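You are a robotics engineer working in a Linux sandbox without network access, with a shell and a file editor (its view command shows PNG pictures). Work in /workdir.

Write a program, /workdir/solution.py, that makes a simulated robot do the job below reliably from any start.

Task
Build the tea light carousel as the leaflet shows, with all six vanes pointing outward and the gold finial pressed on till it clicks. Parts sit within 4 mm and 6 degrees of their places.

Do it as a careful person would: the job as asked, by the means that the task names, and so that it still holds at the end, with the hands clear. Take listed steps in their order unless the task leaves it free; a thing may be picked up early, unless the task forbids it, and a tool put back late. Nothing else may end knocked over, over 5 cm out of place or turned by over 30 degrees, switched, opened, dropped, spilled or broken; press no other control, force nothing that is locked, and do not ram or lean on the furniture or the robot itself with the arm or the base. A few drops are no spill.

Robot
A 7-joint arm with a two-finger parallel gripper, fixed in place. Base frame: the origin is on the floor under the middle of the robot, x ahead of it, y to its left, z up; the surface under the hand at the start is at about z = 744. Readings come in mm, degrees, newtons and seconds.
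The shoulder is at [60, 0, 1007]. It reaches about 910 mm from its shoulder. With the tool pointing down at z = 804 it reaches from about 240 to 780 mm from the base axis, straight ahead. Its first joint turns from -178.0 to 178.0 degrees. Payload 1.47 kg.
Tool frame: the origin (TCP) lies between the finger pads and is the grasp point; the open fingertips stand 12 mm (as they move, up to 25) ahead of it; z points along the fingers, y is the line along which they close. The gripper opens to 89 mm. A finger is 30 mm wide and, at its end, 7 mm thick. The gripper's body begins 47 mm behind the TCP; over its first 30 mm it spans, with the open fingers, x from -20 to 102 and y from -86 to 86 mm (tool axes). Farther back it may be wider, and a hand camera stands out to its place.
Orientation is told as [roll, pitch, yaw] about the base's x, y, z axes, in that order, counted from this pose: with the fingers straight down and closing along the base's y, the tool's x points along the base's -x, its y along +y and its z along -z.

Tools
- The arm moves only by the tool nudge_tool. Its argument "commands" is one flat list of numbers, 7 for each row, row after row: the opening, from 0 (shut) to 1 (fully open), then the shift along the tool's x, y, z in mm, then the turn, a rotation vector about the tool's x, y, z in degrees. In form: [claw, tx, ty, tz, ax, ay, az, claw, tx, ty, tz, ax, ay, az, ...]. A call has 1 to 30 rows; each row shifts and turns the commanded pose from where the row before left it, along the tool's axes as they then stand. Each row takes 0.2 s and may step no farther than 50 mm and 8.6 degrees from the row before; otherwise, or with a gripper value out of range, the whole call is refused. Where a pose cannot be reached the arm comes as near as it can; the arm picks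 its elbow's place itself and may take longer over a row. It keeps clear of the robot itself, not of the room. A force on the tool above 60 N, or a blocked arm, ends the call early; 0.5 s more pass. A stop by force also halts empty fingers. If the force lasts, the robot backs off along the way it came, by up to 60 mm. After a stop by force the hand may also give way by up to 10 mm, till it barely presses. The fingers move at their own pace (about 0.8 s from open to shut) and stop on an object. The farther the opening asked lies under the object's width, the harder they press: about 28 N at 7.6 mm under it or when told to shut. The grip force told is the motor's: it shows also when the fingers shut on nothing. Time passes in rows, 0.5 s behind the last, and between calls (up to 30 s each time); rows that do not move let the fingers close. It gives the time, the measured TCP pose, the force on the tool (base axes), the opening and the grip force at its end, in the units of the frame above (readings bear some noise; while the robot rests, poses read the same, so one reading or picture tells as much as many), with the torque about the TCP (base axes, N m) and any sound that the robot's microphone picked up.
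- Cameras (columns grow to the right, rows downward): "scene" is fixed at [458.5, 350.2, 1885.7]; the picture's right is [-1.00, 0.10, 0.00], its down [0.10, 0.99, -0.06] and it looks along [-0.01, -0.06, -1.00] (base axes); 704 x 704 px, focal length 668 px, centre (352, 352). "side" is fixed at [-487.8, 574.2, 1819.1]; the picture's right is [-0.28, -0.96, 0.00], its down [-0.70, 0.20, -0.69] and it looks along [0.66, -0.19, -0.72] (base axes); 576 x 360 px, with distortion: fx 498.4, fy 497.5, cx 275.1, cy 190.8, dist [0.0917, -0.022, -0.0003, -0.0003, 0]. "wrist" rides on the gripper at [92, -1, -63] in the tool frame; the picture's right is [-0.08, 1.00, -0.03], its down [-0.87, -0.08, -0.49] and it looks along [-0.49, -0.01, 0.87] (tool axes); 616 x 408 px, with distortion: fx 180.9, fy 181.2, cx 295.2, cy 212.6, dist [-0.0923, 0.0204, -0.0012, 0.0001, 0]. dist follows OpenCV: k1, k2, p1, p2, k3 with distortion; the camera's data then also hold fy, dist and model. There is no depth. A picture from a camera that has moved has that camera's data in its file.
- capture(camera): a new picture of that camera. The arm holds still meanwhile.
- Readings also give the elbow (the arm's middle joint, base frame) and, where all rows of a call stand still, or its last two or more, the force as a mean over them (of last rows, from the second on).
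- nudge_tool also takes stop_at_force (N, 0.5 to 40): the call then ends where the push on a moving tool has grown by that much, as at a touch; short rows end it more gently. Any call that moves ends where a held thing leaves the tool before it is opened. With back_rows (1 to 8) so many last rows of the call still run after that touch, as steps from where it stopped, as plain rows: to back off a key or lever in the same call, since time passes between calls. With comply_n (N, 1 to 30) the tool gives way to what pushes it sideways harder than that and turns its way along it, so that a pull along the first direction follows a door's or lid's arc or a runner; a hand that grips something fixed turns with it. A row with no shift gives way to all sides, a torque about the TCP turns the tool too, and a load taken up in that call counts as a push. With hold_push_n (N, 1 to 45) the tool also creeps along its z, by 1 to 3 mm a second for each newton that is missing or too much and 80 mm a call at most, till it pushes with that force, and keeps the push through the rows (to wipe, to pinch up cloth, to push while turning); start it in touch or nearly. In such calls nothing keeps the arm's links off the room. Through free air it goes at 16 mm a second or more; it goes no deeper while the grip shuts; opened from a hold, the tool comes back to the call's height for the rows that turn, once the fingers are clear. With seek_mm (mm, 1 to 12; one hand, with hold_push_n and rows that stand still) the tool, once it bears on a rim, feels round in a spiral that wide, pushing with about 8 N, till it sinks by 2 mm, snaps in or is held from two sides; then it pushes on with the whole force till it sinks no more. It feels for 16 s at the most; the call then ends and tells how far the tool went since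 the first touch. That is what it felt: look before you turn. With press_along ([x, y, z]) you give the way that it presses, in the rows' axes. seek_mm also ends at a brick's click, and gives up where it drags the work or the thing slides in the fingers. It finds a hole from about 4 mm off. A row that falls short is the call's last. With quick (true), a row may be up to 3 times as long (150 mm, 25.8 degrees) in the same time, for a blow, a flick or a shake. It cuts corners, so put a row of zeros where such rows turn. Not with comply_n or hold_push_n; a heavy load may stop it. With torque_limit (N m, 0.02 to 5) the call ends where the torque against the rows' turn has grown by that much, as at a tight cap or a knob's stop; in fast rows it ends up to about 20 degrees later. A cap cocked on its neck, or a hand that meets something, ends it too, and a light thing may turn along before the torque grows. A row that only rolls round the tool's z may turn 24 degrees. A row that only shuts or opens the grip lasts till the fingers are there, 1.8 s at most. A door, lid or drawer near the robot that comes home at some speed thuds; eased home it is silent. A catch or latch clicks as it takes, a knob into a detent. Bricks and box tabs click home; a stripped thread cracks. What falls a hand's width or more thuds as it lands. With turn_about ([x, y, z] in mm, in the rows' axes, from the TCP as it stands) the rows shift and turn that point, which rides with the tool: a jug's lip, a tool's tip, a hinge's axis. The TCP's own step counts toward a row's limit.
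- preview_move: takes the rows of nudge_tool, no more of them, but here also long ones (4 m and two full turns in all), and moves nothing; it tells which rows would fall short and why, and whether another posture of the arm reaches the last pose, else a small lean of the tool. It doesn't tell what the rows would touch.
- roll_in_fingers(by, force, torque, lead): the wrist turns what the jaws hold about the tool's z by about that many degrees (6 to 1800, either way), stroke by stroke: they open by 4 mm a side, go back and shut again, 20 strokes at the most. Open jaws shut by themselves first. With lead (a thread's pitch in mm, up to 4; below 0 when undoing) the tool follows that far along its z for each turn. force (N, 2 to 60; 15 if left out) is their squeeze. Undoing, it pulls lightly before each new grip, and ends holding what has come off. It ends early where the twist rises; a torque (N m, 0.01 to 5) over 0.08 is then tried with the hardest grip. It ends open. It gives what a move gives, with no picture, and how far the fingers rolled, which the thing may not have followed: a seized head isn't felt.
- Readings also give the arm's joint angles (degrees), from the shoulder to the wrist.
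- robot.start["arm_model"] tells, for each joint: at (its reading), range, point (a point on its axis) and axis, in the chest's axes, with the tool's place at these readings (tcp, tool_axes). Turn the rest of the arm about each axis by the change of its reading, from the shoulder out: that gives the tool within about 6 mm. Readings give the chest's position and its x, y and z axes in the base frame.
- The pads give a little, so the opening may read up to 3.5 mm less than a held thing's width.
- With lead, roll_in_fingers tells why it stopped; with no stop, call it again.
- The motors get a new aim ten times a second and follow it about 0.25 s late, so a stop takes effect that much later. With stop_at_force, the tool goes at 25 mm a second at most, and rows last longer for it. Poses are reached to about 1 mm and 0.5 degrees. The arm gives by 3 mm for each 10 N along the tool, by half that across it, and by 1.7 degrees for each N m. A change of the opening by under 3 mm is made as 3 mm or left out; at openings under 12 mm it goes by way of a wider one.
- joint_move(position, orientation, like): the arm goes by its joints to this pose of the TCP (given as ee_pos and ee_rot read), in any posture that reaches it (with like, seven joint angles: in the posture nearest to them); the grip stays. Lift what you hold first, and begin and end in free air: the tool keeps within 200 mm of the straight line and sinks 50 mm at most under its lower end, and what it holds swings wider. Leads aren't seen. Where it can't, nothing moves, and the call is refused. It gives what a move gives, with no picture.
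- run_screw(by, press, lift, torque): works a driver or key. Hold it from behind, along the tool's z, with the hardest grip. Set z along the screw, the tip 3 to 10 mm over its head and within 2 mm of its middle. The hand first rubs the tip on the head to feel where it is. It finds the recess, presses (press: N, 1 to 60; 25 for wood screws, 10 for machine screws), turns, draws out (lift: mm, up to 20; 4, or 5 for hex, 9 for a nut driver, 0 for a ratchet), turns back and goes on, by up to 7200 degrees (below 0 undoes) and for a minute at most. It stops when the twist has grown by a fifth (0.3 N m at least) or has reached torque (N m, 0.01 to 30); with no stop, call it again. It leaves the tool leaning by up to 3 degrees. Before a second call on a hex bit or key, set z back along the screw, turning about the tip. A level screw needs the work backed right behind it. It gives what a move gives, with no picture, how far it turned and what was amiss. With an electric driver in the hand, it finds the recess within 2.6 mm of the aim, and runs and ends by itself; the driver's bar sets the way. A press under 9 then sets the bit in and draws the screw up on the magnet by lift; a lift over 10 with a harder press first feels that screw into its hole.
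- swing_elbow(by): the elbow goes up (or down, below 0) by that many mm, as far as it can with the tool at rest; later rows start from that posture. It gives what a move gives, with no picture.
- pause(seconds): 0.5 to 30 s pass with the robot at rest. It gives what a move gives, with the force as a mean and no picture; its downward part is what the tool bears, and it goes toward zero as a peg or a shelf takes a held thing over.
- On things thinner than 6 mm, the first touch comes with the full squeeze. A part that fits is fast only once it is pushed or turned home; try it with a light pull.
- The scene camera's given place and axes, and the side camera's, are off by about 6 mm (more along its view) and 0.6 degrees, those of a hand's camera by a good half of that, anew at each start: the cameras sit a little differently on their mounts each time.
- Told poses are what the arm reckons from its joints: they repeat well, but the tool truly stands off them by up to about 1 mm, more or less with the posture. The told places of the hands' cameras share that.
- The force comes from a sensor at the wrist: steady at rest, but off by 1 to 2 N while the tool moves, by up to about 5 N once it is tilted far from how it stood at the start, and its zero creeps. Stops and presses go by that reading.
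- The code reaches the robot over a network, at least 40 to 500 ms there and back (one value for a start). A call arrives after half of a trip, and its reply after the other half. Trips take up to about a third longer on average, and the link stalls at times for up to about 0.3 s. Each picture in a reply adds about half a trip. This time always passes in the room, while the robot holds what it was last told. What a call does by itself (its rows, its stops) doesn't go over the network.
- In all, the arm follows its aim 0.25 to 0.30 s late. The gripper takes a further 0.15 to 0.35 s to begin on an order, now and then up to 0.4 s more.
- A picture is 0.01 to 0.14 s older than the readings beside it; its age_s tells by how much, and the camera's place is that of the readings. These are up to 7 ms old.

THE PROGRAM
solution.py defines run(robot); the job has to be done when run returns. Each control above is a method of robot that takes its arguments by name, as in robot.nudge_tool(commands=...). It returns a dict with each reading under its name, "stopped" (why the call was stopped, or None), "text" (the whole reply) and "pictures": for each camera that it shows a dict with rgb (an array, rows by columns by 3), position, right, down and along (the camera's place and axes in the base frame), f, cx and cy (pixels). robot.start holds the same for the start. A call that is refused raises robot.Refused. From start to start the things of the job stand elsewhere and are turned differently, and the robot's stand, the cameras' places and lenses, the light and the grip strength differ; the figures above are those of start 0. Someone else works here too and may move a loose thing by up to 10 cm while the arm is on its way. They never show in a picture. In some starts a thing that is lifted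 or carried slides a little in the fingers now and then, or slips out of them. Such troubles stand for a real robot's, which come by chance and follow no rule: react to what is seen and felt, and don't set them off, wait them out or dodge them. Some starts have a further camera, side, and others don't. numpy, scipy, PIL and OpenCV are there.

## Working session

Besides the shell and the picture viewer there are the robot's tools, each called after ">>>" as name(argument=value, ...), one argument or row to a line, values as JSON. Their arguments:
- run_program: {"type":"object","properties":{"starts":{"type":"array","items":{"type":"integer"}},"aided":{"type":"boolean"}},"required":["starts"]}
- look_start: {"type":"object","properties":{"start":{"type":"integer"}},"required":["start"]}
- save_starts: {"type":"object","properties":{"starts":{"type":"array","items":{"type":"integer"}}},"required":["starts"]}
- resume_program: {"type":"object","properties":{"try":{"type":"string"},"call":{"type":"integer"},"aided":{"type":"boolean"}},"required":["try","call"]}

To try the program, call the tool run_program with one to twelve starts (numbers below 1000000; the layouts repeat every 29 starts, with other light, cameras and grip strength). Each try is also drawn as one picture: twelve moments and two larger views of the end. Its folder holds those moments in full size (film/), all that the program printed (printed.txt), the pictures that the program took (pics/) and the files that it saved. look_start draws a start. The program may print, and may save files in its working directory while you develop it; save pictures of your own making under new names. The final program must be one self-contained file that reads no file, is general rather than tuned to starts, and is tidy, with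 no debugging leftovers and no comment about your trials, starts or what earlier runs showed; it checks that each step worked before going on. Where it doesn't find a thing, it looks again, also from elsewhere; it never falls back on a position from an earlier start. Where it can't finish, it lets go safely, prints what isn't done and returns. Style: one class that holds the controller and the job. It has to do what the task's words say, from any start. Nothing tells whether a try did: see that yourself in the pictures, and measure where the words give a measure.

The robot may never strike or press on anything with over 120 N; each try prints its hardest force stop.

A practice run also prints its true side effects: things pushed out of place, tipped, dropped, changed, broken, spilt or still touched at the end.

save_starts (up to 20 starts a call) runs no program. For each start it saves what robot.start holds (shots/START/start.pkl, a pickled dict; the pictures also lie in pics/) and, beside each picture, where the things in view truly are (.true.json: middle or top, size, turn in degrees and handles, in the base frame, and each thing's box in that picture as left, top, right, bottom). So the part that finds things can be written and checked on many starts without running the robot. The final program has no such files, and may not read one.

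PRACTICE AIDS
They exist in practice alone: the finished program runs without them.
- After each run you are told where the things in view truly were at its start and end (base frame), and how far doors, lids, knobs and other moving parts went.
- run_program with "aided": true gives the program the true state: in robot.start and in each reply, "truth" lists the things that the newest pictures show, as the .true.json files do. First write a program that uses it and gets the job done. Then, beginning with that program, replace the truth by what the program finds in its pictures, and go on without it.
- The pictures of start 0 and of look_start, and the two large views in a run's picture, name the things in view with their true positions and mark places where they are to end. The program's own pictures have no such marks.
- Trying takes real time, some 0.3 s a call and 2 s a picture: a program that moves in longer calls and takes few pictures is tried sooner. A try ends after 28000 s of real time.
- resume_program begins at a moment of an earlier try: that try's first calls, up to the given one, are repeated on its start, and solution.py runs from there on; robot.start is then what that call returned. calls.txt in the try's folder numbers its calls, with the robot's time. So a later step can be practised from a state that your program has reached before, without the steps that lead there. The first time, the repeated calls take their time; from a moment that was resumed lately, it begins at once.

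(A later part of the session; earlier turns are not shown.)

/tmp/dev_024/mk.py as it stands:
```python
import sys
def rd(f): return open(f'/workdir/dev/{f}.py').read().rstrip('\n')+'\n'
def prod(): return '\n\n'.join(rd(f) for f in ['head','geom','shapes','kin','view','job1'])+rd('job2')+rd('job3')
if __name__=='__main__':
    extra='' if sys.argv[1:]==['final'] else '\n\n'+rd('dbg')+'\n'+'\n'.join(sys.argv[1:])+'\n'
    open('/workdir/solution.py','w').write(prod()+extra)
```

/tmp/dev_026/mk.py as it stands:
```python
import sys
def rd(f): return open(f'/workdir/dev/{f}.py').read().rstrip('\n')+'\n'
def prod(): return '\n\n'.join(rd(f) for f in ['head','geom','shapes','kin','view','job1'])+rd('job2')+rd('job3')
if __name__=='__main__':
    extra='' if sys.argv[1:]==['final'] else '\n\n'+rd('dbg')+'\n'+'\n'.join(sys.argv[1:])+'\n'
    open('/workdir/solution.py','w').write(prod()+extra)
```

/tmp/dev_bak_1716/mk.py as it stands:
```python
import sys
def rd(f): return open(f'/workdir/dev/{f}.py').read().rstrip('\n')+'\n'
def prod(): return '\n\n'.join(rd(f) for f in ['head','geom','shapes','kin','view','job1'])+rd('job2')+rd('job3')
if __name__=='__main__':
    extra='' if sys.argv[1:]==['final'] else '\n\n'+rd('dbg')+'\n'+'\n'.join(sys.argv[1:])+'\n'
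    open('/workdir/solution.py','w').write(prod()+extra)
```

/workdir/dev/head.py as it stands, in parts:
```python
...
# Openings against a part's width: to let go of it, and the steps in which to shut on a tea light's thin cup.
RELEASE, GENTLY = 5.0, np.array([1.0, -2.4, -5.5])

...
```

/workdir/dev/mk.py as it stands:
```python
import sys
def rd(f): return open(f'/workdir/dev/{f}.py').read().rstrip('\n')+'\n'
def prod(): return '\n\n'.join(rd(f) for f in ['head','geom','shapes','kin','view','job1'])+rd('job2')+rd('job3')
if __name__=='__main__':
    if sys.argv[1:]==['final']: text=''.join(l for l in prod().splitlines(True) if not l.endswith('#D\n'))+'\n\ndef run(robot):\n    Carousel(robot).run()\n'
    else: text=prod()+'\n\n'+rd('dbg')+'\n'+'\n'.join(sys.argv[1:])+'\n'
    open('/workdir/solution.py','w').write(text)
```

```bash
cd /workdir && for d in runs/033*; do grep -h RESULT $d/printed.txt | sed "s/RESULT/${d#*start}/" | tr -s ' '; done; cat dev/tl.py dev/t10.py dev/t12.py dev/t3.py dev/t8.py
```

```text
33 D [302. 266.] [-90, 100] n 60 [-1.3 6.1 1.3] ok
33 D [371. 223.] [-100, 100] n 60 [-1.3 6.3 1.3] ok
33 D [709. 18.] [-100, 100] n 60 [-1.3 6.3 1.3] ok
33 D [ 780. -103.] [-65, 25] n 60 [-0.9 6.2 1.3] ok
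63 D [ 396. -184.] [-45, 50] n 60 [-1. 7.5 1.6] ok
63 D [ 410. -313.] [-100, 100] n 60 [-1.4 5.6 1.6] ok
63 D [311. 407.] [-80, 100] n 60 [-1. 7.5 1.6] ok
63 D [ 541. -387.] [-100, 100] n 60 [-1. 7.7 1.5] ok
import sys,pickle,json
sys.path.insert(0,'/workdir/dev')
from mont import mont
import mk
open('/tmp/prod.py','w').write(mk.prod());exec(compile(mk.prod(),'/tmp/prod.py','exec'))
np.set_printoptions(suppress=True,precision=2,linewidth=200)
def rect(v,o,a,b,ra,rb,k=4,grid=10,gain=1):
    A,Bb=np.meshgrid(np.arange(ra[0],ra[1],1/k),np.arange(rb[1],rb[0],-1/k))
    px=v.project(o+A[...,None]*a+Bb[...,None]*b).astype(np.float32)
    im=cv2.remap(v.rgb,px[...,0],px[...,1],cv2.INTER_CUBIC)
    im=(255*(np.clip(im,0,255)/255)**gain).astype(np.uint8)[:,:,::-1].copy()
    for x in range(int(np.ceil(ra[0]/grid))*grid,ra[1],grid):
        for y in range(int(np.ceil(rb[0]/grid))*grid,rb[1],grid):
            cv2.circle(im,(int((x-ra[0])*k),int((rb[1]-y)*k)),1,(255,255,0) if x and y else (255,0,255),-1)
    st=grid*int(np.ceil(35/(grid*k)))
    for x in range(int(np.ceil(ra[0]/st))*st,ra[1],st): cv2.putText(im,str(x),(int((x-ra[0])*k)-8,im.shape[0]-3),0,0.35,(0,255,255))
    for y in range(int(np.ceil(rb[0]/st))*st,rb[1],st): cv2.putText(im,str(y),(0,int((rb[1]-y)*k)+4),0,0.35,(0,255,255))
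    return im
def V(d): return View(list(d['pictures'].values())[0])
import glob
exec(open('/workdir/dev/dbg.py').read())
class Run:
    def __init__(s,n):
        s.d=sorted(glob.glob('/workdir/runs/%03d_start%s'%(n if isinstance(n,tuple) else (n,'*'))))[-1];s.L={}
        with open(s.d+'/log.pkl','rb') as f:
            try:
                while 1: e=pickle.load(f);s.L[e['n']]=e
            except EOFError: pass
        s.start=pickle.load(open(s.d+'/start.pkl','rb'));s.n=0
        s.files=[f for f in sorted(glob.glob(s.d+'/pics/*.png'),key=lambda f:int(f.split('/')[-1].split('_')[0]))][-len(s.L):]
    def at(s,n,when='before',cls=None):
        e=s.L[n];j=(cls or Dbg)(s);j.restore(e[when]);s.n=n
        f=f"{s.d}/pics/{n:03d}_{e['cam']}.png"
        if not os.path.exists(f) or np.abs(np.array(json.load(open(f[:-3]+'json'))['position'])-e['pic']['position']).max()>0.11: f=s.files[list(s.L).index(n)]
        v=View(dict(e['pic'],rgb=cv2.imread(f)[:,:,::-1]));told=v.pose
        v=v.moved(v.pose@U(e['before']['mounts'][e['cam']]));v.told=told;v.robot=[(gripper_shape(round(j.width)),j.tool)]
        return j,v
def overlay(v,items,c,half,size=460,gain=0.8):
    k=size/(2*half);c=np.array(c,float);M=np.array([[k,0,size/2-k*c[0]],[0,k,size/2-k*c[1]]])
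    im=cv2.warpAffine(v.rgb,M,(size,size),flags=cv2.INTER_CUBIC);im=(255*(np.clip(im,0,255)/255)**gain).astype(np.uint8)[:,:,::-1].copy()
    for i,(sh,p) in enumerate(items):
        for q in (v.project(p(sh.edges[sh.seen_edges(p,v,items[:i]+items[i+1:]),0]))@M[:,:2].T+M[:,2]).round().astype(int):
            if (q>=0).all() and (q<size-1).all(): im[q[1],q[0]:q[0]+2]=(255,255,0)
    return im
def show(r,ns,size=400,cols=4,when='after',what=None,mm=None):
    R=Run(r);ims=[]
    for n in ns:
        j,v=R.at(n,when);items=[(t.kind.shape,j.tool@j.in_hand if t is j.held else t.pose) for t in j.things]+v.robot
        T=[t for t in j.things if t.name==what] if what else j.things
        if R.L[n]['cam']=='scene' and not what: c,half=v.size/2,v.size[0]/2
        else:
            pt=(j.tool@j.in_hand).p if j.held and not what else min(T,key=lambda t:np.linalg.norm(t.middle-j.tool([0,0,50]))).middle
            c,half=v.project(pt),min((mm or 55)*v.pixels_per_mm(pt),300)
        im=overlay(v,items,c,half,size);cv2.putText(im,str(n),(3,14),0,0.5,(0,255,255));ims.append(im)
    cv2.imwrite('/workdir/v/a.png',mont(ims,min(cols,len(ims))))
COL=dict(table=(40,70,40),green=(0,255,0),red=(0,0,255),wood=(255,128,0),brown=(128,0,128),gold=(0,255,255),white=(255,255,255),grey=(90,90,90))
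def lab(v): return np.array(list(COL.values()),np.uint8)[np.dstack([v.paints[k] for k in COL]).argmax(2)]
def built(j,upto,tt=0,hb=0,skip=None):
    base=j.the('base');out=azimuth_of(base.pose.p-j.arm.shoulder)
    for name in STEPS:
        for slot in j.free_slots(name):
            if name==upto and (skip is None or slot==skip): continue
            p=j.seat_pose(name,slot)
            if name in('turntable','hub'): p=Pose(p.p,rz(out+(tt if name=='turntable' else hb)))
            t=Thing(j.kinds[name],p);t.bearer,t.slot=j.the(STEPS[name].bearer),slot;j.things.append(t)
        if name==upto: break
def many(specs,size=400,cols=4):
    """specs: (run,start,n,what,mm[,when])"""
    ims=[]
    for r,st,n,what,mm,*w in specs:
        show((r,st),[n],size,what=what,mm=mm,when=w[0] if w else 'after');ims.append(cv2.imread('/workdir/v/a.png'))
    cv2.imwrite('/workdir/v/a.png',mont(ims,min(cols,len(ims))))
def near(specs,size=380,cols=4):
    """specs: (run,start,n,name,mm[,when]): the thing of that name nearest the fingers"""
    ims=[]
    for r,s,n,name,mm,*w in specs:
        R=Run((r,s));j,v=R.at(n,w[0] if w else 'after');tool=U(R.L[n]['before']['tool']);v.robot=[(gripper_shape(round(R.L[n]['before']['width'])),tool)]
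        if j.held: j.held.move_to(tool@j.in_hand)
        t=min(j.all(name),key=lambda t:np.linalg.norm(t.middle-tool([0,0,60]))) if name else None;pt=t.middle if t else tool([0,0,40])
        im=overlay(v,[(x.kind.shape,x.pose) for x in j.things]+v.robot,v.project(pt),min(mm*v.pixels_per_mm(pt),300),size);cv2.putText(im,f'{s} {n}',(3,14),0,0.5,(0,255,255));ims.append(im)
    cv2.imwrite('/workdir/v/a.png',mont(ims,min(cols,len(ims))))
def surv(r,s,n0,name,mm=130,size=250):
    R=Run((r,s));n=min(n for n,e in R.L.items() if n>=n0 and e['cam']=='scene');j,v=R.at(n);k=j.kinds[name];j.calibrated=True
    hidden=j.hidden_by_robot(v,j.joints);like=v.paints[k.paint]*~hidden*v.table_mask()*j.unexplained(v,k)
    S=sorted(v.search(k,like,j.level),key=lambda a:-a[0])[:3];p=j.likeliest(v,k,like,hidden)
    print(s,n,name,[(round(a,2),b.p.round()) for a,b in S],p and p.p.round())
    b=j.the('base');c=v.project(b.middle);h=mm*v.pixels_per_mm(b.middle);w=copy.copy(v);w.rgb=np.dstack([255*like,255*v.paints[k.paint],255*hidden]).astype(np.float32)
    return [overlay(v,[(k.shape,p)] if p else [],c,h,size),overlay(w,[],c,h,size)]
def firsts():
    seen={}
    for d in sorted(glob.glob('/workdir/runs/02[1-9]_*')+glob.glob('/workdir/runs/0[3-9]*')):
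        r,s=d.split('/')[-1].split('_start')
        if os.path.exists(d+'/log.pkl'): seen[int(s)]=int(r)
    for s,r in sorted(seen.items()):
        R=Run((r,s));K=list(R.L);c=[n for n in K if R.L[n]['by']=='calibrate' and R.L[n]['cam']=='scene']
        if c: n=K[K.index(c[0])+1];m=min(k for k in K if k>n and R.L[k]['by']!='overviews');yield s,R,n,m
def tones(v):
    logs = np.log(cv2.GaussianBlur(v.rgb, (0, 0), 0.7) + 4)
    t = np.dstack([logs[..., 0] - logs[..., 1], logs[..., 2] - logs[..., 1], logs[..., 1]]);some = t[::3, ::3].reshape(-1, 3)
    return t-np.median(some[(some[:, 0] + 0.35 * some[:, 1] < -0.11) & (some[:, 1] > -0.55) & (some[:, 2] > 3.4)],0)
exec(open('/workdir/dev/tl.py').read())
import time
from multiprocessing import Pool
class R: pass
def one(i):
    r=R();r.start=pickle.load(open(f'shots/{i}/start.pkl','rb'));j=Carousel(r);v=View(r.start['pictures']['scene'])
    hid=j.hidden_by_robot(v,j.joints);j.read_table(v,hid);found=j.things
    return [(t.name,t.pose.p,t.pose.R) for t in found],({k.name:k.count-len(j.all(k.name)) for k in j.kinds.values() if k.count!=len(j.all(k.name))},[(t.name,round(float(t.pose.R[2,2]),2)) for t in found if t.pose.R[2,2]<0.7 and t.name!='finial' or t.name=='finial' and t.pose.R[2,2]>0.5])
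I=sorted(int(d) for d in os.listdir('shots'))
with Pool() as p: res=p.map(one,I)
for i,(w,m) in zip(I,res):
    if m[0] or m[1]: print(i,*m)
pickle.dump({i:w for i,(w,m) in zip(I,res)},open('/tmp/t3.pkl','wb'))
def rec(r,s,n,name):
    R=Run((r,s));K=list(R.L);i=K.index(n);k=i
    while R.L[K[k]]['by']!='look_from_beside': k-=1
    views=[R.at(m)[1] for m in K[k:i+1]];j,v=R.at(n)
    t=min(j.loose(name),key=lambda t:np.linalg.norm(t.middle-j.tool([0,0,90])))
    t0=time.time();ok=Carousel.recognise(j,t,views)
    print(s,n,ok,round(j.score,2),t.pose.p-j.level*UP,'tilt',round(np.degrees(np.arccos(t.pose.R[2,2]))),'%.1fs'%(time.time()-t0))
    return j,t,overlay(v,[(t.kind.shape,t.pose)],v.project(t.middle),70*v.pixels_per_mm(t.middle),300)
```

```bash
cd /workdir && sed -i 's/np.array(\[1.0, -2.4, -5.5\])/np.array([1.0, -4.0, -7.0])/' dev/head.py && grep -n GENTLY dev/*.py && (time OMP_NUM_THREADS=1 python3 dev/t3.py) 2>&1 | tail -40; grep -h "survey {[^}]" runs/032*/printed.txt runs/033*/printed.txt
```

```text
dev/head.py:58:RELEASE, GENTLY = 5.0, np.array([1.0, -4.0, -7.0])
dev/job3.py:99:        for opening in grasp.width + GENTLY if thing.name == "tea light" else [0]:
18 {'turntable': 1} []
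19 {'base': 1, 'block': 1, 'turntable': 1, 'hub': 1, 'spindle': 1, 'vane': 3, 'tree': 2} []
31 {'tea light': 2, 'tree': 1, 'finial': 1} []
32 {'base': 1, 'vane': 1, 'tree': 1} []
33 {'turntable': 1} []
34 {'vane': 2} []
35 {'rack': 1, 'turntable': 1, 'vane': 2, 'finial': 1} []
36 {'vane': 1} []
38 {'tea light': 1, 'tree': 1} [('finial', 1.0)]
39 {'turntable': 1} []
41 {'vane': 2} []
42 {'hub': 1, 'tea light': 1, 'tree': 2} [('rack', -0.0)]
43 {'tea light': 1} []
44 {'vane': 1} []
45 {'tree': 2} []
46 {'base': 1, 'block': 1, 'spindle': 1, 'tea light': 2, 'tree': 1} []
47 {'rack': 1, 'turntable': 1, 'vane': 2} [('vane', 0.17)]
48 {'vane': 2} []
87 {'tea light': 1, 'tree': 1, 'finial': 1} []
88 {'tea light': 1, 'tree': 1} []
89 {'rack': 1, 'turntable': 1, 'hub': 1, 'vane': 4} []
90 {'tree': 1} []
91 {'rack': 1, 'turntable': 1, 'vane': 4, 'tea light': 1} []
92 {'vane': 1} []
93 {'hub': 1, 'tea light': 1, 'tree': 1} []
94 {'vane': 2} []
95 {'tea light': 1, 'finial': 1} []
96 {'rack': 1, 'turntable': 1, 'hub': 1, 'vane': 4} []
97 {'vane': 1} []
98 {'rack': 1, 'hub': 1, 'vane': 4} []
99 {'turntable': 1} []
100 {'vane': 2} [('rack', 0.0)]
101 {'spindle': 1, 'vane': 2} []
103 {'base': 1, 'tea light': 1} []
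104 {'hub': 1, 'vane': 1} []
105 {'base': 1, 'rack': 1, 'turntable': 1, 'vane': 2, 'tea light': 1} []

real	2m45.814s
user	5m10.829s
sys	0m1.770s
```

```bash
cd /workdir && python3 dev/mk.py && cp -r dev /tmp/dev_033
```

```text
(no output)
```

>>> run_program(
  starts=[45,48,58,63,64,65,66,67,68,69,70,71],
)

```text
start 45: the program ran to its end; ended at 1322 s after 610 calls; force stops 0; side effects: none; picture: runs/034_start45/film.png
truly, at the start (base frame, mm): carousel base middle [419.0, 192.0, 768.0], turned -96.0 degrees; tea light middle [549.0, -286.0, 752.0], turned -97.0 degrees; tea light middle [538.0, -92.0, 752.0], turned 157.0 degrees; tea light middle [235.0, 260.0, 752.0], turned -47.0 degrees; tea light middle [603.0, 145.0, 752.0], turned 152.0 degrees; carousel spindle middle [499.0, 47.0, 848.0], turned 163.0 degrees; turntable middle [245.0, 377.0, 758.0], turned 176.0 degrees; fir tree middle [339.0, -73.0, 772.0], turned 169.0 degrees; fir tree middle [760.0, -137.0, 772.0], turned -174.0 degrees; fir tree middle [276.0, -2.0, 772.0], turned -50.0 degrees; fir tree middle [458.0, -224.0, 772.0], turned -46.0 degrees; vane hub middle [471.0, -104.0, 752.0], turned -51.0 degrees; wooden vane middle [675.0, 477.0, 751.0], turned -24.0 degrees; wooden vane middle [521.0, 581.0, 751.0], turned 71.0 degrees; wooden vane middle [328.0, 715.0, 751.0], turned 112.0 degrees; wooden vane middle [446.0, 439.0, 770.0], turned 7.0 degrees
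truly, at the end (base frame, mm): carousel base middle [419.0, 192.0, 768.0], turned -96.0 degrees; tea light middle [356.0, 141.0, 771.0], turned 168.0 degrees; tea light middle [470.0, 129.0, 771.0], turned -141.0 degrees; tea light middle [482.0, 244.0, 771.0], turned -19.0 degrees; tea light middle [367.0, 255.0, 771.0], turned 177.0 degrees; carousel spindle middle [420.0, 192.0, 861.0], turned -173.0 degrees; turntable middle [419.0, 193.0, 815.0], turned 159.0 degrees; fir tree middle [451.0, 180.0, 835.0], turned 87.0 degrees; fir tree middle [408.0, 162.0, 835.0], turned -150.0 degrees; fir tree middle [431.0, 224.0, 835.0], turned -10.0 degrees; fir tree middle [389.0, 204.0, 836.0], turned 128.0 degrees; vane hub middle [421.0, 192.0, 938.0], turned 98.0 degrees; wooden vane middle [370.0, 153.0, 947.0], turned -142.0 degrees; wooden vane middle [481.0, 168.0, 945.0], turned -22.0 degrees; wooden vane middle [413.0, 256.0, 946.0], turned 98.0 degrees; wooden vane middle [430.0, 128.0, 946.0], turned -82.0 degrees

start 48: the program ran to its end; ended at 1329 s after 656 calls; force stops 0; side effects: none; picture: runs/034_start48/film.png
truly, at the start (base frame, mm): carousel base middle [393.0, 145.0, 772.0], turned 48.0 degrees; tea light middle [357.0, -167.0, 756.0], turned -28.0 degrees; tea light middle [506.0, -188.0, 756.0], turned 107.0 degrees; tea light middle [678.0, -107.0, 756.0], turned -96.0 degrees; tea light middle [358.0, 657.0, 756.0], turned 77.0 degrees; carousel spindle middle [586.0, -41.0, 852.0], turned 111.0 degrees; turntable middle [329.0, 337.0, 762.0], turned -52.0 degrees; fir tree middle [485.0, -123.0, 776.0], turned 3.0 degrees; fir tree middle [741.0, -110.0, 776.0], turned -153.0 degrees; fir tree middle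 [516.0, -9.0, 776.0], turned -22.0 degrees; fir tree middle [664.0, 119.0, 776.0], turned 146.0 degrees; vane hub middle [340.0, -65.0, 756.0], turned -90.0 degrees; wooden vane middle [259.0, 536.0, 755.0], turned 62.0 degrees; wooden vane middle [543.0, 651.0, 755.0], turned 83.0 degrees; wooden vane middle [281.0, 426.0, 755.0], turned 180.0 degrees; wooden vane middle [661.0, 489.0, 756.0], turned -50.0 degrees
truly, at the end (base frame, mm): carousel base middle [393.0, 145.0, 772.0], turned 48.0 degrees; tea light middle [474.0, 149.0, 775.0], turned 51.0 degrees; tea light middle [389.0, 226.0, 775.0], turned 122.0 degrees; tea light middle [397.0, 63.0, 775.0], turned -90.0 degrees; tea light middle [312.0, 140.0, 775.0], turned 21.0 degrees; carousel spindle middle [394.0, 146.0, 866.0], turned 118.0 degrees; turntable middle [393.0, 145.0, 819.0], turned -118.0 degrees; fir tree middle [409.0, 175.0, 839.0], turned 64.0 degrees; fir tree middle [378.0, 116.0, 840.0], turned -32.0 degrees; fir tree middle [423.0, 130.0, 839.0], turned -129.0 degrees; fir tree middle [364.0, 161.0, 839.0], turned 28.0 degrees; vane hub middle [395.0, 147.0, 943.0], turned 3.0 degrees; wooden vane middle [330.0, 143.0, 951.0], turned -177.0 degrees; wooden vane middle [366.0, 89.0, 952.0], turned -117.0 degrees; wooden vane middle [424.0, 205.0, 949.0], turned 63.0 degrees; wooden vane middle [359.0, 201.0, 950.0], turned 123.0 degrees

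start 58: the program ran to its end; ended at 1017 s after 605 calls; force stops 0; side effects: none; picture: runs/034_start58/film.png
truly, at the start (base frame, mm): carousel base middle [442.0, 252.0, 768.0], turned -61.0 degrees; tea light middle [382.0, 38.0, 752.0], turned -78.0 degrees; tea light middle [493.0, 11.0, 752.0], turned -113.0 degrees; tea light middle [734.0, -77.0, 752.0], turned -41.0 degrees; tea light middle [640.0, 216.0, 752.0], turned -46.0 degrees; carousel spindle middle [532.0, 98.0, 849.0], turned -13.0 degrees; turntable middle [290.0, 362.0, 758.0], turned -31.0 degrees; fir tree middle [746.0, 195.0, 772.0], turned -70.0 degrees; fir tree middle [799.0, 241.0, 772.0], turned 22.0 degrees; fir tree middle [677.0, 71.0, 772.0], turned -96.0 degrees; fir tree middle [592.0, -26.0, 772.0], turned -133.0 degrees; vane hub middle [148.0, 638.0, 752.0], turned 43.0 degrees; wooden vane middle [241.0, 437.0, 751.0], turned -143.0 degrees; wooden vane middle [137.0, 470.0, 751.0], turned -120.0 degrees; wooden vane middle [581.0, 313.0, 751.0], turned -66.0 degrees; wooden vane middle [371.0, 523.0, 770.0], turned 52.0 degrees
truly, at the end (base frame, mm): carousel base middle [442.0, 252.0, 768.0], turned -61.0 degrees; tea light middle [465.0, 330.0, 771.0], turned -7.0 degrees; tea light middle [521.0, 229.0, 771.0], turned -104.0 degrees; tea light middle [420.0, 173.0, 771.0], turned 40.0 degrees; tea light middle [364.0, 274.0, 771.0], turned -85.0 degrees; carousel spindle middle [443.0, 252.0, 862.0], turned -23.0 degrees; turntable middle [443.0, 252.0, 815.0], turned 165.0 degrees; fir tree middle [411.0, 261.0, 836.0], turned -158.0 degrees; fir tree middle [435.0, 220.0, 836.0], turned 53.0 degrees; fir tree middle [475.0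, 244.0, 836.0], turned 158.0 degrees; fir tree middle [451.0, 285.0, 836.0], turned 0.0 degrees; vane hub middle [443.0, 252.0, 940.0], turned -130.0 degrees; wooden vane middle [465.0, 191.0, 948.0], turned -70.0 degrees; wooden vane middle [379.0, 264.0, 948.0], turned 170.0 degrees; wooden vane middle [507.0, 240.0, 948.0], turned -10.0 degrees; wooden vane middle [422.0, 314.0, 948.0], turned 110.0 degrees

start 63: the program ran to its end; ended at 1229 s after 583 calls; force stops 0; side effects: none; picture: runs/034_start63/film.png
truly, at the start (base frame, mm): carousel base middle [479.0, 1.0, 762.0], turned -70.0 degrees; tea light middle [541.0, -387.0, 745.0], turned 139.0 degrees; tea light middle [395.0, -184.0, 745.0], turned -102.0 degrees; tea light middle [409.0, -313.0, 745.0], turned -158.0 degrees; tea light middle [311.0, 407.0, 745.0], turned -44.0 degrees; carousel spindle middle [611.0, -230.0, 844.0], turned 111.0 degrees; turntable middle [353.0, 203.0, 751.0], turned -81.0 degrees; fir tree middle [439.0, -194.0, 766.0], turned -98.0 degrees; fir tree middle [300.0, -166.0, 766.0], turned -160.0 degrees; fir tree middle [349.0, -375.0, 766.0], turned 113.0 degrees; fir tree middle [636.0, -46.0, 766.0], turned 126.0 degrees; vane hub middle [631.0, -452.0, 745.0], turned 167.0 degrees; wooden vane middle [477.0, 534.0, 744.0], turned 146.0 degrees; wooden vane middle [500.0, 373.0, 764.0], turned 8.0 degrees; wooden vane middle [508.0, 321.0, 764.0], turned 8.0 degrees; wooden vane middle [261.0, 268.0, 744.0], turned -94.0 degrees
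truly, at the end (base frame, mm): carousel base middle [479.0, 0.0, 762.0], turned -70.0 degrees; tea light middle [404.0, 35.0, 765.0], turned 155.0 degrees; tea light middle [555.0, -34.0, 765.0], turned -129.0 degrees; tea light middle [514.0, 77.0, 765.0], turned -95.0 degrees; tea light middle [444.0, -75.0, 765.0], turned -53.0 degrees; carousel spindle middle [481.0, 0.0, 858.0], turned 65.0 degrees; turntable middle [480.0, 0.0, 810.0], turned -131.0 degrees; fir tree middle [458.0, -25.0, 831.0], turned 101.0 degrees; fir tree middle [503.0, 26.0, 830.0], turned -63.0 degrees; fir tree middle [455.0, 22.0, 831.0], turned 11.0 degrees; fir tree middle [506.0, -22.0, 830.0], turned 7.0 degrees; vane hub middle [483.0, 0.0, 937.0], turned 80.0 degrees; wooden vane middle [420.0, -22.0, 946.0], turned -160.0 degrees; wooden vane middle [432.0, 43.0, 946.0], turned 140.0 degrees; wooden vane middle [495.0, 65.0, 945.0], turned 80.0 degrees; wooden vane middle [471.0, -65.0, 945.0], turned -100.0 degrees

start 64: the program ran to its end; ended at 992 s after 594 calls; force stops 0; side effects: none; picture: runs/034_start64/film.png
truly, at the start (base frame, mm): carousel base middle [495.0, 78.0, 764.0], turned -79.0 degrees; tea light middle [444.0, -261.0, 748.0], turned -9.0 degrees; tea light middle [381.0, -187.0, 748.0], turned -73.0 degrees; tea light middle [352.0, -97.0, 748.0], turned 45.0 degrees; tea light middle [632.0, -342.0, 748.0], turned -64.0 degrees; carousel spindle middle [572.0, -147.0, 842.0], turned -48.0 degrees; turntable middle [324.0, 248.0, 753.0], turned 151.0 degrees; fir tree middle [676.0, -185.0, 767.0], turned -83.0 degrees; fir tree middle [680.0, -12.0, 767.0], turned 68.0 degrees; fir tree middle [628.0, 92.0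, 767.0], turned 133.0 degrees; fir tree middle [462.0, -391.0, 767.0], turned -117.0 degrees; vane hub middle [305.0, -312.0, 748.0], turned 54.0 degrees; wooden vane middle [684.0, 394.0, 747.0], turned -60.0 degrees; wooden vane middle [497.0, 608.0, 747.0], turned 131.0 degrees; wooden vane middle [557.0, 390.0, 765.0], turned 0.0 degrees; wooden vane middle [584.0, 296.0, 747.0], turned 145.0 degrees
truly, at the end (base frame, mm): carousel base middle [495.0, 78.0, 764.0], turned -79.0 degrees; tea light middle [451.0, 13.0, 766.0], turned -38.0 degrees; tea light middle [539.0, 144.0, 766.0], turned -65.0 degrees; tea light middle [561.0, 34.0, 766.0], turned 82.0 degrees; tea light middle [429.0, 122.0, 766.0], turned 39.0 degrees; carousel spindle middle [495.0, 79.0, 855.0], turned -66.0 degrees; turntable middle [495.0, 79.0, 809.0], turned 55.0 degrees; fir tree middle [477.0, 52.0, 829.0], turned 77.0 degrees; fir tree middle [469.0, 98.0, 829.0], turned 124.0 degrees; fir tree middle [522.0, 60.0, 829.0], turned 37.0 degrees; fir tree middle [514.0, 105.0, 829.0], turned -32.0 degrees; vane hub middle [496.0, 79.0, 930.0], turned -152.0 degrees; wooden vane middle [498.0, 142.0, 937.0], turned 88.0 degrees; wooden vane middle [440.0, 49.0, 938.0], turned -152.0 degrees; wooden vane middle [442.0, 112.0, 938.0], turned 148.0 degrees; wooden vane middle [494.0, 16.0, 938.0], turned -92.0 degrees

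start 65: the program ran to its end; ended at 993 s after 590 calls; force stops 0; side effects: none; picture: runs/034_start65/film.png
truly, at the start (base frame, mm): carousel base middle [542.0, 69.0, 771.0], turned 92.0 degrees; tea light middle [406.0, -201.0, 754.0], turned -150.0 degrees; tea light middle [542.0, -242.0, 754.0], turned 73.0 degrees; tea light middle [319.0, 14.0, 754.0], turned -148.0 degrees; tea light middle [718.0, -220.0, 754.0], turned -162.0 degrees; carousel spindle middle [542.0, -160.0, 852.0], turned -158.0 degrees; turntable middle [321.0, 236.0, 760.0], turned 4.0 degrees; fir tree middle [602.0, -262.0, 775.0], turned -21.0 degrees; fir tree middle [345.0, -85.0, 775.0], turned -28.0 degrees; fir tree middle [711.0, -314.0, 775.0], turned 170.0 degrees; fir tree middle [456.0, -380.0, 775.0], turned 176.0 degrees; vane hub middle [686.0, -128.0, 754.0], turned 80.0 degrees; wooden vane middle [283.0, 495.0, 753.0], turned -106.0 degrees; wooden vane middle [589.0, 556.0, 753.0], turned -8.0 degrees; wooden vane middle [599.0, 276.0, 753.0], turned -98.0 degrees; wooden vane middle [626.0, 417.0, 753.0], turned 14.0 degrees
truly, at the end (base frame, mm): carousel base middle [542.0, 69.0, 771.0], turned 92.0 degrees; tea light middle [602.0, 12.0, 774.0], turned -150.0 degrees; tea light middle [481.0, 126.0, 774.0], turned 147.0 degrees; tea light middle [599.0, 130.0, 774.0], turned -71.0 degrees; tea light middle [486.0, 8.0, 774.0], turned 113.0 degrees; carousel spindle middle [544.0, 69.0, 866.0], turned -156.0 degrees; turntable middle [543.0, 69.0, 819.0], turned -44.0 degrees; fir tree middle [519.0, 93.0, 839.0], turned -154.0 degrees; fir tree middle [567.0, 94.0, 839.0], turned -44.0 degrees; fir tree middle [520.0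, 45.0, 840.0], turned -88.0 degrees; fir tree middle [568.0, 46.0, 839.0], turned 102.0 degrees; vane hub middle [545.0, 70.0, 944.0], turned 167.0 degrees; wooden vane middle [500.0, 22.0, 954.0], turned -133.0 degrees; wooden vane middle [481.0, 85.0, 954.0], turned 167.0 degrees; wooden vane middle [591.0, 118.0, 951.0], turned 47.0 degrees; wooden vane middle [565.0, 7.0, 952.0], turned -73.0 degrees

start 66: the program ran to its end; ended at 1013 s after 596 calls; force stops 0; side effects: none; picture: runs/034_start66/film.png
truly, at the start (base frame, mm): carousel base middle [424.0, 284.0, 756.0], turned -33.0 degrees; tea light middle [671.0, 124.0, 739.0], turned -40.0 degrees; tea light middle [638.0, -99.0, 739.0], turned -155.0 degrees; tea light middle [439.0, 23.0, 739.0], turned 180.0 degrees; tea light middle [519.0, 125.0, 739.0], turned -12.0 degrees; carousel spindle middle [587.0, 186.0, 838.0], turned -78.0 degrees; turntable middle [206.0, 383.0, 745.0], turned -137.0 degrees; fir tree middle [684.0, 4.0, 760.0], turned -141.0 degrees; fir tree middle [657.0, 242.0, 760.0], turned 151.0 degrees; fir tree middle [501.0, 70.0, 760.0], turned -110.0 degrees; fir tree middle [645.0, 318.0, 760.0], turned -124.0 degrees; vane hub middle [155.0, 566.0, 739.0], turned 112.0 degrees; wooden vane middle [215.0, 768.0, 738.0], turned -15.0 degrees; wooden vane middle [359.0, 608.0, 738.0], turned -142.0 degrees; wooden vane middle [83.0, 486.0, 738.0], turned -100.0 degrees; wooden vane middle [52.0, 700.0, 738.0], turned -52.0 degrees
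truly, at the end (base frame, mm): carousel base middle [424.0, 284.0, 756.0], turned -33.0 degrees; tea light middle [343.0, 267.0, 759.0], turned 4.0 degrees; tea light middle [441.0, 202.0, 759.0], turned 129.0 degrees; tea light middle [507.0, 301.0, 759.0], turned -152.0 degrees; tea light middle [407.0, 366.0, 759.0], turned 15.0 degrees; carousel spindle middle [425.0, 284.0, 852.0], turned -69.0 degrees; turntable middle [425.0, 284.0, 804.0], turned 86.0 degrees; fir tree middle [427.0, 318.0, 825.0], turned 24.0 degrees; fir tree middle [423.0, 250.0, 825.0], turned -50.0 degrees; fir tree middle [459.0, 282.0, 825.0], turned -69.0 degrees; fir tree middle [391.0, 286.0, 825.0], turned 114.0 degrees; vane hub middle [425.0, 284.0, 932.0], turned -32.0 degrees; wooden vane middle [422.0, 217.0, 940.0], turned -92.0 degrees; wooden vane middle [366.0, 253.0, 940.0], turned -152.0 degrees; wooden vane middle [428.0, 351.0, 940.0], turned 88.0 degrees; wooden vane middle [369.0, 320.0, 940.0], turned 148.0 degrees

start 67: the program ran to its end; ended at 1016 s after 620 calls; force stops 0; side effects: none; picture: runs/034_start67/film.png
truly, at the start (base frame, mm): carousel base middle [532.0, -116.0, 754.0], turned 75.0 degrees; tea light middle [350.0, -168.0, 739.0], turned 33.0 degrees; tea light middle [327.0, -385.0, 739.0], turned -79.0 degrees; tea light middle [586.0, -527.0, 739.0], turned -110.0 degrees; tea light middle [600.0, -256.0, 739.0], turned -118.0 degrees; carousel spindle middle [470.0, -274.0, 833.0], turned -49.0 degrees; turntable middle [354.0, -70.0, 744.0], turned -17.0 degrees; fir tree middle [543.0, -371.0, 758.0], turned -162.0 degrees; fir tree middle [332.0, -297.0, 758.0], turned -116.0 degrees; fir tree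 middle [564.0, -418.0, 758.0], turned 113.0 degrees; fir tree middle [757.0, -440.0, 758.0], turned -64.0 degrees; vane hub middle [299.0, 158.0, 739.0], turned 101.0 degrees; wooden vane middle [524.0, 383.0, 738.0], turned -115.0 degrees; wooden vane middle [368.0, 388.0, 738.0], turned 107.0 degrees; wooden vane middle [361.0, 213.0, 738.0], turned 168.0 degrees; wooden vane middle [601.0, 165.0, 738.0], turned 40.0 degrees
truly, at the end (base frame, mm): carousel base middle [532.0, -116.0, 754.0], turned 75.0 degrees; tea light middle [572.0, -185.0, 757.0], turned 67.0 degrees; tea light middle [493.0, -46.0, 757.0], turned -86.0 degrees; tea light middle [463.0, -155.0, 757.0], turned -140.0 degrees; tea light middle [602.0, -76.0, 757.0], turned -44.0 degrees; carousel spindle middle [534.0, -116.0, 846.0], turned -82.0 degrees; turntable middle [533.0, -116.0, 800.0], turned 124.0 degrees; fir tree middle [552.0, -143.0, 820.0], turned 111.0 degrees; fir tree middle [561.0, -98.0, 820.0], turned -49.0 degrees; fir tree middle [507.0, -134.0, 821.0], turned 108.0 degrees; fir tree middle [515.0, -89.0, 820.0], turned -115.0 degrees; vane hub middle [536.0, -115.0, 921.0], turned 42.0 degrees; wooden vane middle [475.0, -95.0, 930.0], turned 162.0 degrees; wooden vane middle [583.0, -73.0, 928.0], turned 42.0 degrees; wooden vane middle [488.0, -158.0, 930.0], turned -138.0 degrees; wooden vane middle [549.0, -177.0, 929.0], turned -78.0 degrees

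start 68: the program ran to its end; ended at 1004 s after 602 calls; force stops 0; side effects: none; picture: runs/034_start68/film.png
truly, at the start (base frame, mm): carousel base middle [447.0, 351.0, 763.0], turned 141.0 degrees; tea light middle [484.0, 153.0, 747.0], turned -49.0 degrees; tea light middle [572.0, 151.0, 747.0], turned -118.0 degrees; tea light middle [385.0, 184.0, 747.0], turned -5.0 degrees; tea light middle [520.0, 195.0, 747.0], turned -85.0 degrees; carousel spindle middle [615.0, 228.0, 841.0], turned 4.0 degrees; turntable middle [120.0, 383.0, 753.0], turned 42.0 degrees; fir tree middle [446.0, 26.0, 767.0], turned 164.0 degrees; fir tree middle [657.0, 30.0, 767.0], turned 1.0 degrees; fir tree middle [633.0, 131.0, 767.0], turned -174.0 degrees; fir tree middle [531.0, 55.0, 767.0], turned 6.0 degrees; vane hub middle [265.0, 251.0, 747.0], turned 162.0 degrees; wooden vane middle [150.0, 745.0, 746.0], turned -166.0 degrees; wooden vane middle [98.0, 611.0, 746.0], turned -40.0 degrees; wooden vane middle [269.0, 630.0, 765.0], turned 51.0 degrees; wooden vane middle [-53.0, 490.0, 746.0], turned 111.0 degrees
truly, at the end (base frame, mm): carousel base middle [447.0, 351.0, 763.0], turned 141.0 degrees; tea light middle [456.0, 272.0, 766.0], turned -117.0 degrees; tea light middle [369.0, 343.0, 766.0], turned -142.0 degrees; tea light middle [439.0, 430.0, 766.0], turned 57.0 degrees; tea light middle [526.0, 359.0, 766.0], turned -126.0 degrees; carousel spindle middle [448.0, 352.0, 854.0], turned 13.0 degrees; turntable middle [447.0, 352.0, 808.0], turned -9.0 degrees; fir tree middle [453.0, 384.0, 828.0], turned -100.0 degrees; fir tree middle [442.0, 320.0, 829.0], turned 143.0 degrees; fir tree middle [415.0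, 358.0, 828.0], turned 41.0 degrees; fir tree middle [480.0, 347.0, 828.0], turned -95.0 degrees; vane hub middle [449.0, 353.0, 929.0], turned -127.0 degrees; wooden vane middle [411.0, 303.0, 937.0], turned -127.0 degrees; wooden vane middle [511.0, 346.0, 936.0], turned -7.0 degrees; wooden vane middle [424.0, 411.0, 936.0], turned 113.0 degrees; wooden vane middle [487.0, 404.0, 935.0], turned 53.0 degrees

start 69: the program ran to its end; ended at 1104 s after 633 calls; force stops 0; side effects: none; picture: runs/034_start69/film.png
truly, at the start (base frame, mm): carousel base middle [469.0, -152.0, 758.0], turned 5.0 degrees; tea light middle [314.0, -263.0, 742.0], turned 178.0 degrees; tea light middle [415.0, -377.0, 742.0], turned -108.0 degrees; tea light middle [522.0, -462.0, 742.0], turned 15.0 degrees; tea light middle [392.0, -302.0, 742.0], turned -74.0 degrees; carousel spindle middle [562.0, -336.0, 839.0], turned 158.0 degrees; turntable middle [350.0, 40.0, 747.0], turned 56.0 degrees; fir tree middle [619.0, -496.0, 762.0], turned 14.0 degrees; fir tree middle [309.0, -413.0, 762.0], turned -131.0 degrees; fir tree middle [349.0, -366.0, 762.0], turned 81.0 degrees; fir tree middle [640.0, -444.0, 762.0], turned -109.0 degrees; vane hub middle [324.0, 218.0, 742.0], turned 149.0 degrees; wooden vane middle [643.0, 263.0, 741.0], turned -18.0 degrees; wooden vane middle [346.0, 361.0, 741.0], turned 72.0 degrees; wooden vane middle [730.0, 175.0, 741.0], turned -24.0 degrees; wooden vane middle [540.0, 143.0, 760.0], turned -15.0 degrees
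truly, at the end (base frame, mm): carousel base middle [469.0, -152.0, 758.0], turned 5.0 degrees; tea light middle [522.0, -89.0, 761.0], turned 136.0 degrees; tea light middle [416.0, -215.0, 761.0], turned -138.0 degrees; tea light middle [406.0, -99.0, 761.0], turned 34.0 degrees; tea light middle [532.0, -206.0, 761.0], turned 4.0 degrees; carousel spindle middle [471.0, -152.0, 853.0], turned -145.0 degrees; turntable middle [470.0, -152.0, 806.0], turned -69.0 degrees; fir tree middle [439.0, -165.0, 827.0], turned 32.0 degrees; fir tree middle [483.0, -184.0, 826.0], turned 147.0 degrees; fir tree middle [502.0, -140.0, 826.0], turned 117.0 degrees; fir tree middle [458.0, -121.0, 827.0], turned -87.0 degrees; vane hub middle [472.0, -153.0, 931.0], turned 153.0 degrees; wooden vane middle [476.0, -218.0, 939.0], turned -87.0 degrees; wooden vane middle [468.0, -87.0, 940.0], turned 94.0 degrees; wooden vane middle [413.0, -123.0, 940.0], turned 153.0 degrees; wooden vane middle [417.0, -189.0, 940.0], turned -147.0 degrees

start 70: the program ran to its end; ended at 1187 s after 595 calls; force stops 0; side effects: none; picture: runs/034_start70/film.png
truly, at the start (base frame, mm): carousel base middle [497.0, -88.0, 764.0], turned 69.0 degrees; tea light middle [509.0, -431.0, 748.0], turned -102.0 degrees; tea light middle [460.0, -411.0, 748.0], turned -38.0 degrees; tea light middle [281.0, -229.0, 748.0], turned 42.0 degrees; tea light middle [416.0, 157.0, 748.0], turned 145.0 degrees; carousel spindle middle [489.0, -324.0, 846.0], turned -138.0 degrees; turntable middle [337.0, 102.0, 754.0], turned -179.0 degrees; fir tree middle [281.0, -443.0, 768.0], turned -65.0 degrees; fir tree middle [305.0, -396.0, 768.0], turned 37.0 degrees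; fir tree middle [330.0, -286.0, 768.0], turned -166.0 degrees; fir tree middle [491.0, -254.0, 768.0], turned 174.0 degrees; vane hub middle [379.0, -593.0, 748.0], turned 153.0 degrees; wooden vane middle [585.0, 342.0, 747.0], turned 167.0 degrees; wooden vane middle [688.0, 75.0, 747.0], turned -43.0 degrees; wooden vane middle [352.0, 270.0, 747.0], turned 26.0 degrees; wooden vane middle [406.0, 365.0, 747.0], turned 146.0 degrees
truly, at the end (base frame, mm): carousel base middle [497.0, -88.0, 764.0], turned 69.0 degrees; tea light middle [422.0, -123.0, 767.0], turned -92.0 degrees; tea light middle [464.0, -13.0, 767.0], turned 6.0 degrees; tea light middle [573.0, -54.0, 767.0], turned 128.0 degrees; tea light middle [531.0, -164.0, 767.0], turned 141.0 degrees; carousel spindle middle [498.0, -88.0, 860.0], turned -101.0 degrees; turntable middle [498.0, -88.0, 812.0], turned -154.0 degrees; fir tree middle [468.0, -103.0, 833.0], turned 126.0 degrees; fir tree middle [484.0, -58.0, 833.0], turned 167.0 degrees; fir tree middle [513.0, -119.0, 832.0], turned 99.0 degrees; fir tree middle [529.0, -74.0, 832.0], turned 171.0 degrees; vane hub middle [499.0, -89.0, 938.0], turned -90.0 degrees; wooden vane middle [442.0, -122.0, 947.0], turned -150.0 degrees; wooden vane middle [441.0, -56.0, 947.0], turned 151.0 degrees; wooden vane middle [498.0, -23.0, 946.0], turned 91.0 degrees; wooden vane middle [499.0, -155.0, 946.0], turned -90.0 degrees

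start 71: the program ran to its end; ended at 1187 s after 667 calls; force stops 0; side effects: none; picture: runs/034_start71/film.png
truly, at the start (base frame, mm): carousel base middle [531.0, 353.0, 771.0], turned 45.0 degrees; tea light middle [764.0, -89.0, 755.0], turned 42.0 degrees; tea light middle [253.0, 456.0, 755.0], turned 98.0 degrees; tea light middle [706.0, 36.0, 755.0], turned 146.0 degrees; tea light middle [439.0, 182.0, 755.0], turned 135.0 degrees; carousel spindle middle [704.0, 236.0, 853.0], turned -100.0 degrees; turntable middle [279.0, 296.0, 760.0], turned 25.0 degrees; fir tree middle [476.0, 141.0, 775.0], turned -19.0 degrees; fir tree middle [656.0, 120.0, 775.0], turned -34.0 degrees; fir tree middle [650.0, 171.0, 775.0], turned 54.0 degrees; fir tree middle [832.0, 286.0, 775.0], turned 23.0 degrees; vane hub middle [571.0, 73.0, 755.0], turned 140.0 degrees; wooden vane middle [176.0, 715.0, 754.0], turned 32.0 degrees; wooden vane middle [465.0, 527.0, 754.0], turned -81.0 degrees; wooden vane middle [334.0, 634.0, 754.0], turned 160.0 degrees; wooden vane middle [177.0, 394.0, 754.0], turned -48.0 degrees
truly, at the end (base frame, mm): carousel base middle [530.0, 353.0, 771.0], turned 45.0 degrees; tea light middle [448.0, 353.0, 774.0], turned 158.0 degrees; tea light middle [531.0, 436.0, 774.0], turned 114.0 degrees; tea light middle [531.0, 269.0, 774.0], turned 156.0 degrees; tea light middle [615.0, 353.0, 774.0], turned -156.0 degrees; carousel spindle middle [532.0, 354.0, 867.0], turned -114.0 degrees; turntable middle [532.0, 353.0, 819.0], turned 86.0 degrees; fir tree middle [535.0, 388.0, 840.0], turned -35.0 degrees; fir tree middle [566.0, 351.0, 839.0], turned 35.0 degrees; fir tree middle [529.0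, 320.0, 840.0], turned 35.0 degrees; fir tree middle [498.0, 356.0, 840.0], turned -37.0 degrees; vane hub middle [533.0, 355.0, 946.0], turned 42.0 degrees; wooden vane middle [484.0, 310.0, 955.0], turned -138.0 degrees; wooden vane middle [519.0, 420.0, 954.0], turned 102.0 degrees; wooden vane middle [597.0, 334.0, 953.0], turned -18.0 degrees; wooden vane middle [583.0, 399.0, 953.0], turned 42.0 degrees
```

```bash
cd /workdir && dev/q | cut -c1-140
```

```text
## 034_start45
tree 313 feel False off [0.5 0.17 6.89] F [-0.5, -0.1, -0.2]
fini 354 recognise finial {} True 0.86 [202. 488. 755.] [ 4.97 -3.87 -0. ] -0.0
vane 433 feel False off [0.36 0.57 9.36] F [-0.9, -0.4, -0.1]
vane 535 DRAG [635.29 496.62 762.88]
vane 550 DRAG [612.89 532.64 762.89]
vane 574 PD; vane 585 recognise vane {} True 1.01 [228. 412. 763.] [-3.8 4.49 0.06] 0.86
vane END None cpu 134 real 1450
## 034_start48
vane 431 PD; vane 450 PD; vane 463 recognise vane {} True 0.93 [ 535. -194. 767.] [17.89 20.5 0.08] 0.86
vane 557 DRAG [634.48 525.43 764.66]
vane 560 feel False off [15.94 2.99 7.11] F [-0.1, 0.1, 1.5]
vane 577 PD; vane 622 PD; vane END None cpu 150 real 1475
## 034_start58
fini 356 PD; vane 408 inhand False [-0.29 -0.12 -0.99] [-1.43 2.29 -0.14]
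vane 409 PD; vane 428 PD; vane 432 feel False off [0.55 0.43 8.64] F [0.1, 0.1, -0.2]
vane 440 recognise vane {} True 1.11 [204. 318. 762.] [-7.39 2.17 0.02] 0.86
vane END None cpu 134 real 1263
## 034_start63
tree 305 feel False off [0.65 0.78 7.97] F [-0.1, -0.4, 0.8]
fini 352 PD; vane 488 PD; vane END None cpu 121 real 1385
## 034_start64
vane 484 inhand False [-0.5 0.02 -0.64] [-3.72 1.74 0.09]
vane 485 PD; vane 530 PD; vane END None cpu 128 real 1197
## 034_start65
vane 508 PD; vane 553 PD; vane END None cpu 127 real 1188
## 034_start66
vane 393 inhand False [-0.18 -0.06 -0.18] [-3.72 0.68 0.21]
vane 484 inhand False [-0.14 -0.8 -0.06] [2.29 0.29 0.19]
vane 515 PD; vane 561 PD; vane END None cpu 127 real 1268
## 034_start67
tea 133 feel False off [ 0. -0.57 4.37] F [-0.8, -0.1, 0.3]
tea 136 inhand False [-0.22 -0.1 0.06] [-0.19 -0.21 -0.07] [-0.01 0.19] 0.28
tea 142 feel False off [-0.05 -1.2 4.67] F [-0.2, -0.3, -0.7]
tea 144 feel False off [ 0.3 -0.55 5.17] F [0.0, 0.6, -0.2]
tea 146 feel False off [-0.2 -0.25 5.07] F [-0.2, -0.1, -0.6]
tea 155 feel False off [ 0.65 -0.51 4.88] F [0.2, 0.4, -0.3]
tea 157 feel False off [-0.25 0.19 5.48] F [-0.1, 0.1, -0.6]
tea 159 feel False off [ 0.1 -0.06 4.88] F [-0.4, 0.3, -0.3]
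tea 161 feel False off [-0.2 -0.17 4.18] F [-0.1, 0.0, -0.6]
tea tea light (1 to go): the tea light did not go in.
tea 163 PD; tea 166 feel False off [ 0.29 -0.53 4.23] F [0.0, 0.5, -0.5]
vane 456 inhand False [ 0.01 0.23 -1.04] [-2.55 0.7 0.47]
vane END None cpu 130 real 1300
## 034_start68
fini 355 PD; vane 407 PD; vane 419 recognise vane {} True 0.957 [488. 124. 759.] [-3.79 4.23 0.02] 0.86
vane 452 PD; vane 464 recognise vane {} True 0.976 [487. 128. 759.] [-5.22 7.49 0.04] 0.86
vane END None cpu 131 real 1257
## 034_start69
hub hub (1 to go): a hub is not where it was seen.
fini 381 PD; fini 393 recognise finial {} True 0.87 [ 391. -374. 744.] [ 5.98 -6.28 -0. ] -0.0
vane 552 PD; vane 597 PD; vane END None cpu 130 real 1286
## 034_start70
vane 384 PD; vane 400 inhand False [-0.2 0.26 -0.23] [-4.66 0.86 0.85]
vane 453 recognise vane {} False 0.06 [ 381. -366. 759.] [0. 0. 0.] 0.86
vane vane (4 to go): a vane is not where it was seen.
vane 500 inhand False [0.12 0.23 0. ] [-3.99 0.56 0.54]
vane 557 PD; vane END None cpu 136 real 1336
## 034_start71
tea tea light (1 to go): a tea light is not where it was seen.
turn 203 feel False off [ 0.21 -0.47 11.44] F [2.5, -0.4, -0.2]
tree 327 feel False off [0.1 0.02 7.6 ] F [-1.0, 0.4, -0.1]
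vane 414 PD; vane  ! 433 left the tool ['heard: thud, thud'] [0.1, 0.7, 0.1]
vane 437 feel False off [ -2.14 -0.22 -41.09] F [0.0, 0.9, 0.1]
vane 480 inhand False [-0.21 0.49 -0.1 ] [-4.33 0.59 0.29]
vane 503 recognise vane {} True 1.05 [576. 173. 766.] [9.48 1.24 0.02] 0.86
vane 540 inhand False [-0.4 0.28 -0.25] [-3.79 0.54 0.38]
vane  ! 575 left the tool [] [-0.8, 1.2, -0.5]
vane 631 PD; vane END None cpu 137 real 1369
```

```bash
cd /workdir && dev/x "
for s in (67,63,69,65,66,58):
    R=Run((34,s));last=None;out=[]
    for n,e in R.L.items():
        T={t[0]:t for t in e['after']['things']}
        if 'base' not in T or 'spindle' not in T or T['spindle'][3] is None: continue
        b=T['base'][1][0];nb=sum(t[3] is not None for t in e['after']['things'])
        if 'hub' in T and T['hub'][3] is not None: p=T['hub'][1][0];k='h'
        else: p=U(T['spindle'][1])([0,0,141]);k='s'
        cur=(nb,k,(p-b)[:2].round(1))
        if last and last[0]!=nb: out.append('%d%s%s'%last)
        last=cur
    print(s,' '.join(out))
"; dev/ends 34
```

```text
67 5s[ 0.7 -0.1] 6s[ 0.7 -0.1] 7s[ 0.7 -0.1] 8s[ 0.7 -0.1] 9s[ 0.7 -0.1] 10s[ 1.  -0.4] 11h[ 0.9 -0.3] 12h[ 1.1 -0.7] 13h[ 3.  -2.7] 14h[3.3 0.3] 15h[ 3.2 -1.3] 16h[ 3.1 -0.3] 17h[ 3.7 -0.2]
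63 5s[0.2 0.1] 6s[0.2 0.1] 7s[0.2 0.1] 8s[0.2 0.1] 9s[0.2 0.1] 10s[ 0.4 -0.5] 11h[ 0.8 -0.4] 12h[ 0.6 -0.4] 13h[ 2.8 -1.4] 14h[ 3.1 -1.1] 15h[ 2.8 -0.5] 16h[ 2.9 -0.5] 17h[ 3.1 -0.9]
69 5s[-0.1 -0.2] 6s[-0.1 -0.2] 7s[-0.1 -0.2] 8s[-0.1 -0.2] 9s[-0.1 -0.2] 10s[ 0.3 -0.1] 11h[ 0.6 -0.3] 12h[ 1.1 -0.1] 13h[ 2.5 -1.3] 14h[ 2.3 -0.3] 15h[ 1.4 -0.1] 16h[2.3 0.2] 17h[ 2.6 -0.8]
65 5s[ 0.3 -0. ] 6s[ 0.3 -0. ] 7s[ 0.3 -0. ] 8s[ 0.3 -0. ] 9s[ 0.3 -0. ] 10s[ 1.  -0.2] 11h[ 1.  -0.1] 12h[ 0.8 -0.3] 13h[ 1.7 -0.2] 14h[1.7 1.7] 15h[2.5 2.5] 16h[2.8 2. ] 17h[2.9 1.7]
66 5s[ 0.1 -0.6] 6s[ 0.1 -0.6] 7s[ 0.1 -0.6] 8s[ 0.1 -0.6] 9s[ 0.1 -0.6] 10s[ 0.5 -0.2] 11h[ 0.6 -0.7] 12h[ 1.  -0.2] 13h[1.4 0.6] 14h[2.1 1. ] 15h[2.4 1. ] 16h[1.6 0.3] 17h[1.7 1. ]
58 5s[-0.4  0.7] 6s[-0.4  0.7] 7s[-0.4  0.7] 8s[-0.4  0.7] 9s[-0.4  0.7] 10s[-0.   0.5] 11h[0.1 0.5] 12h[0.5 0.7] 13h[2.1 1.9] 14h[2.4 0.8] 15h[0.6 0.1] 16h[2.5 0. ] 17h[2.5 0.7]
```

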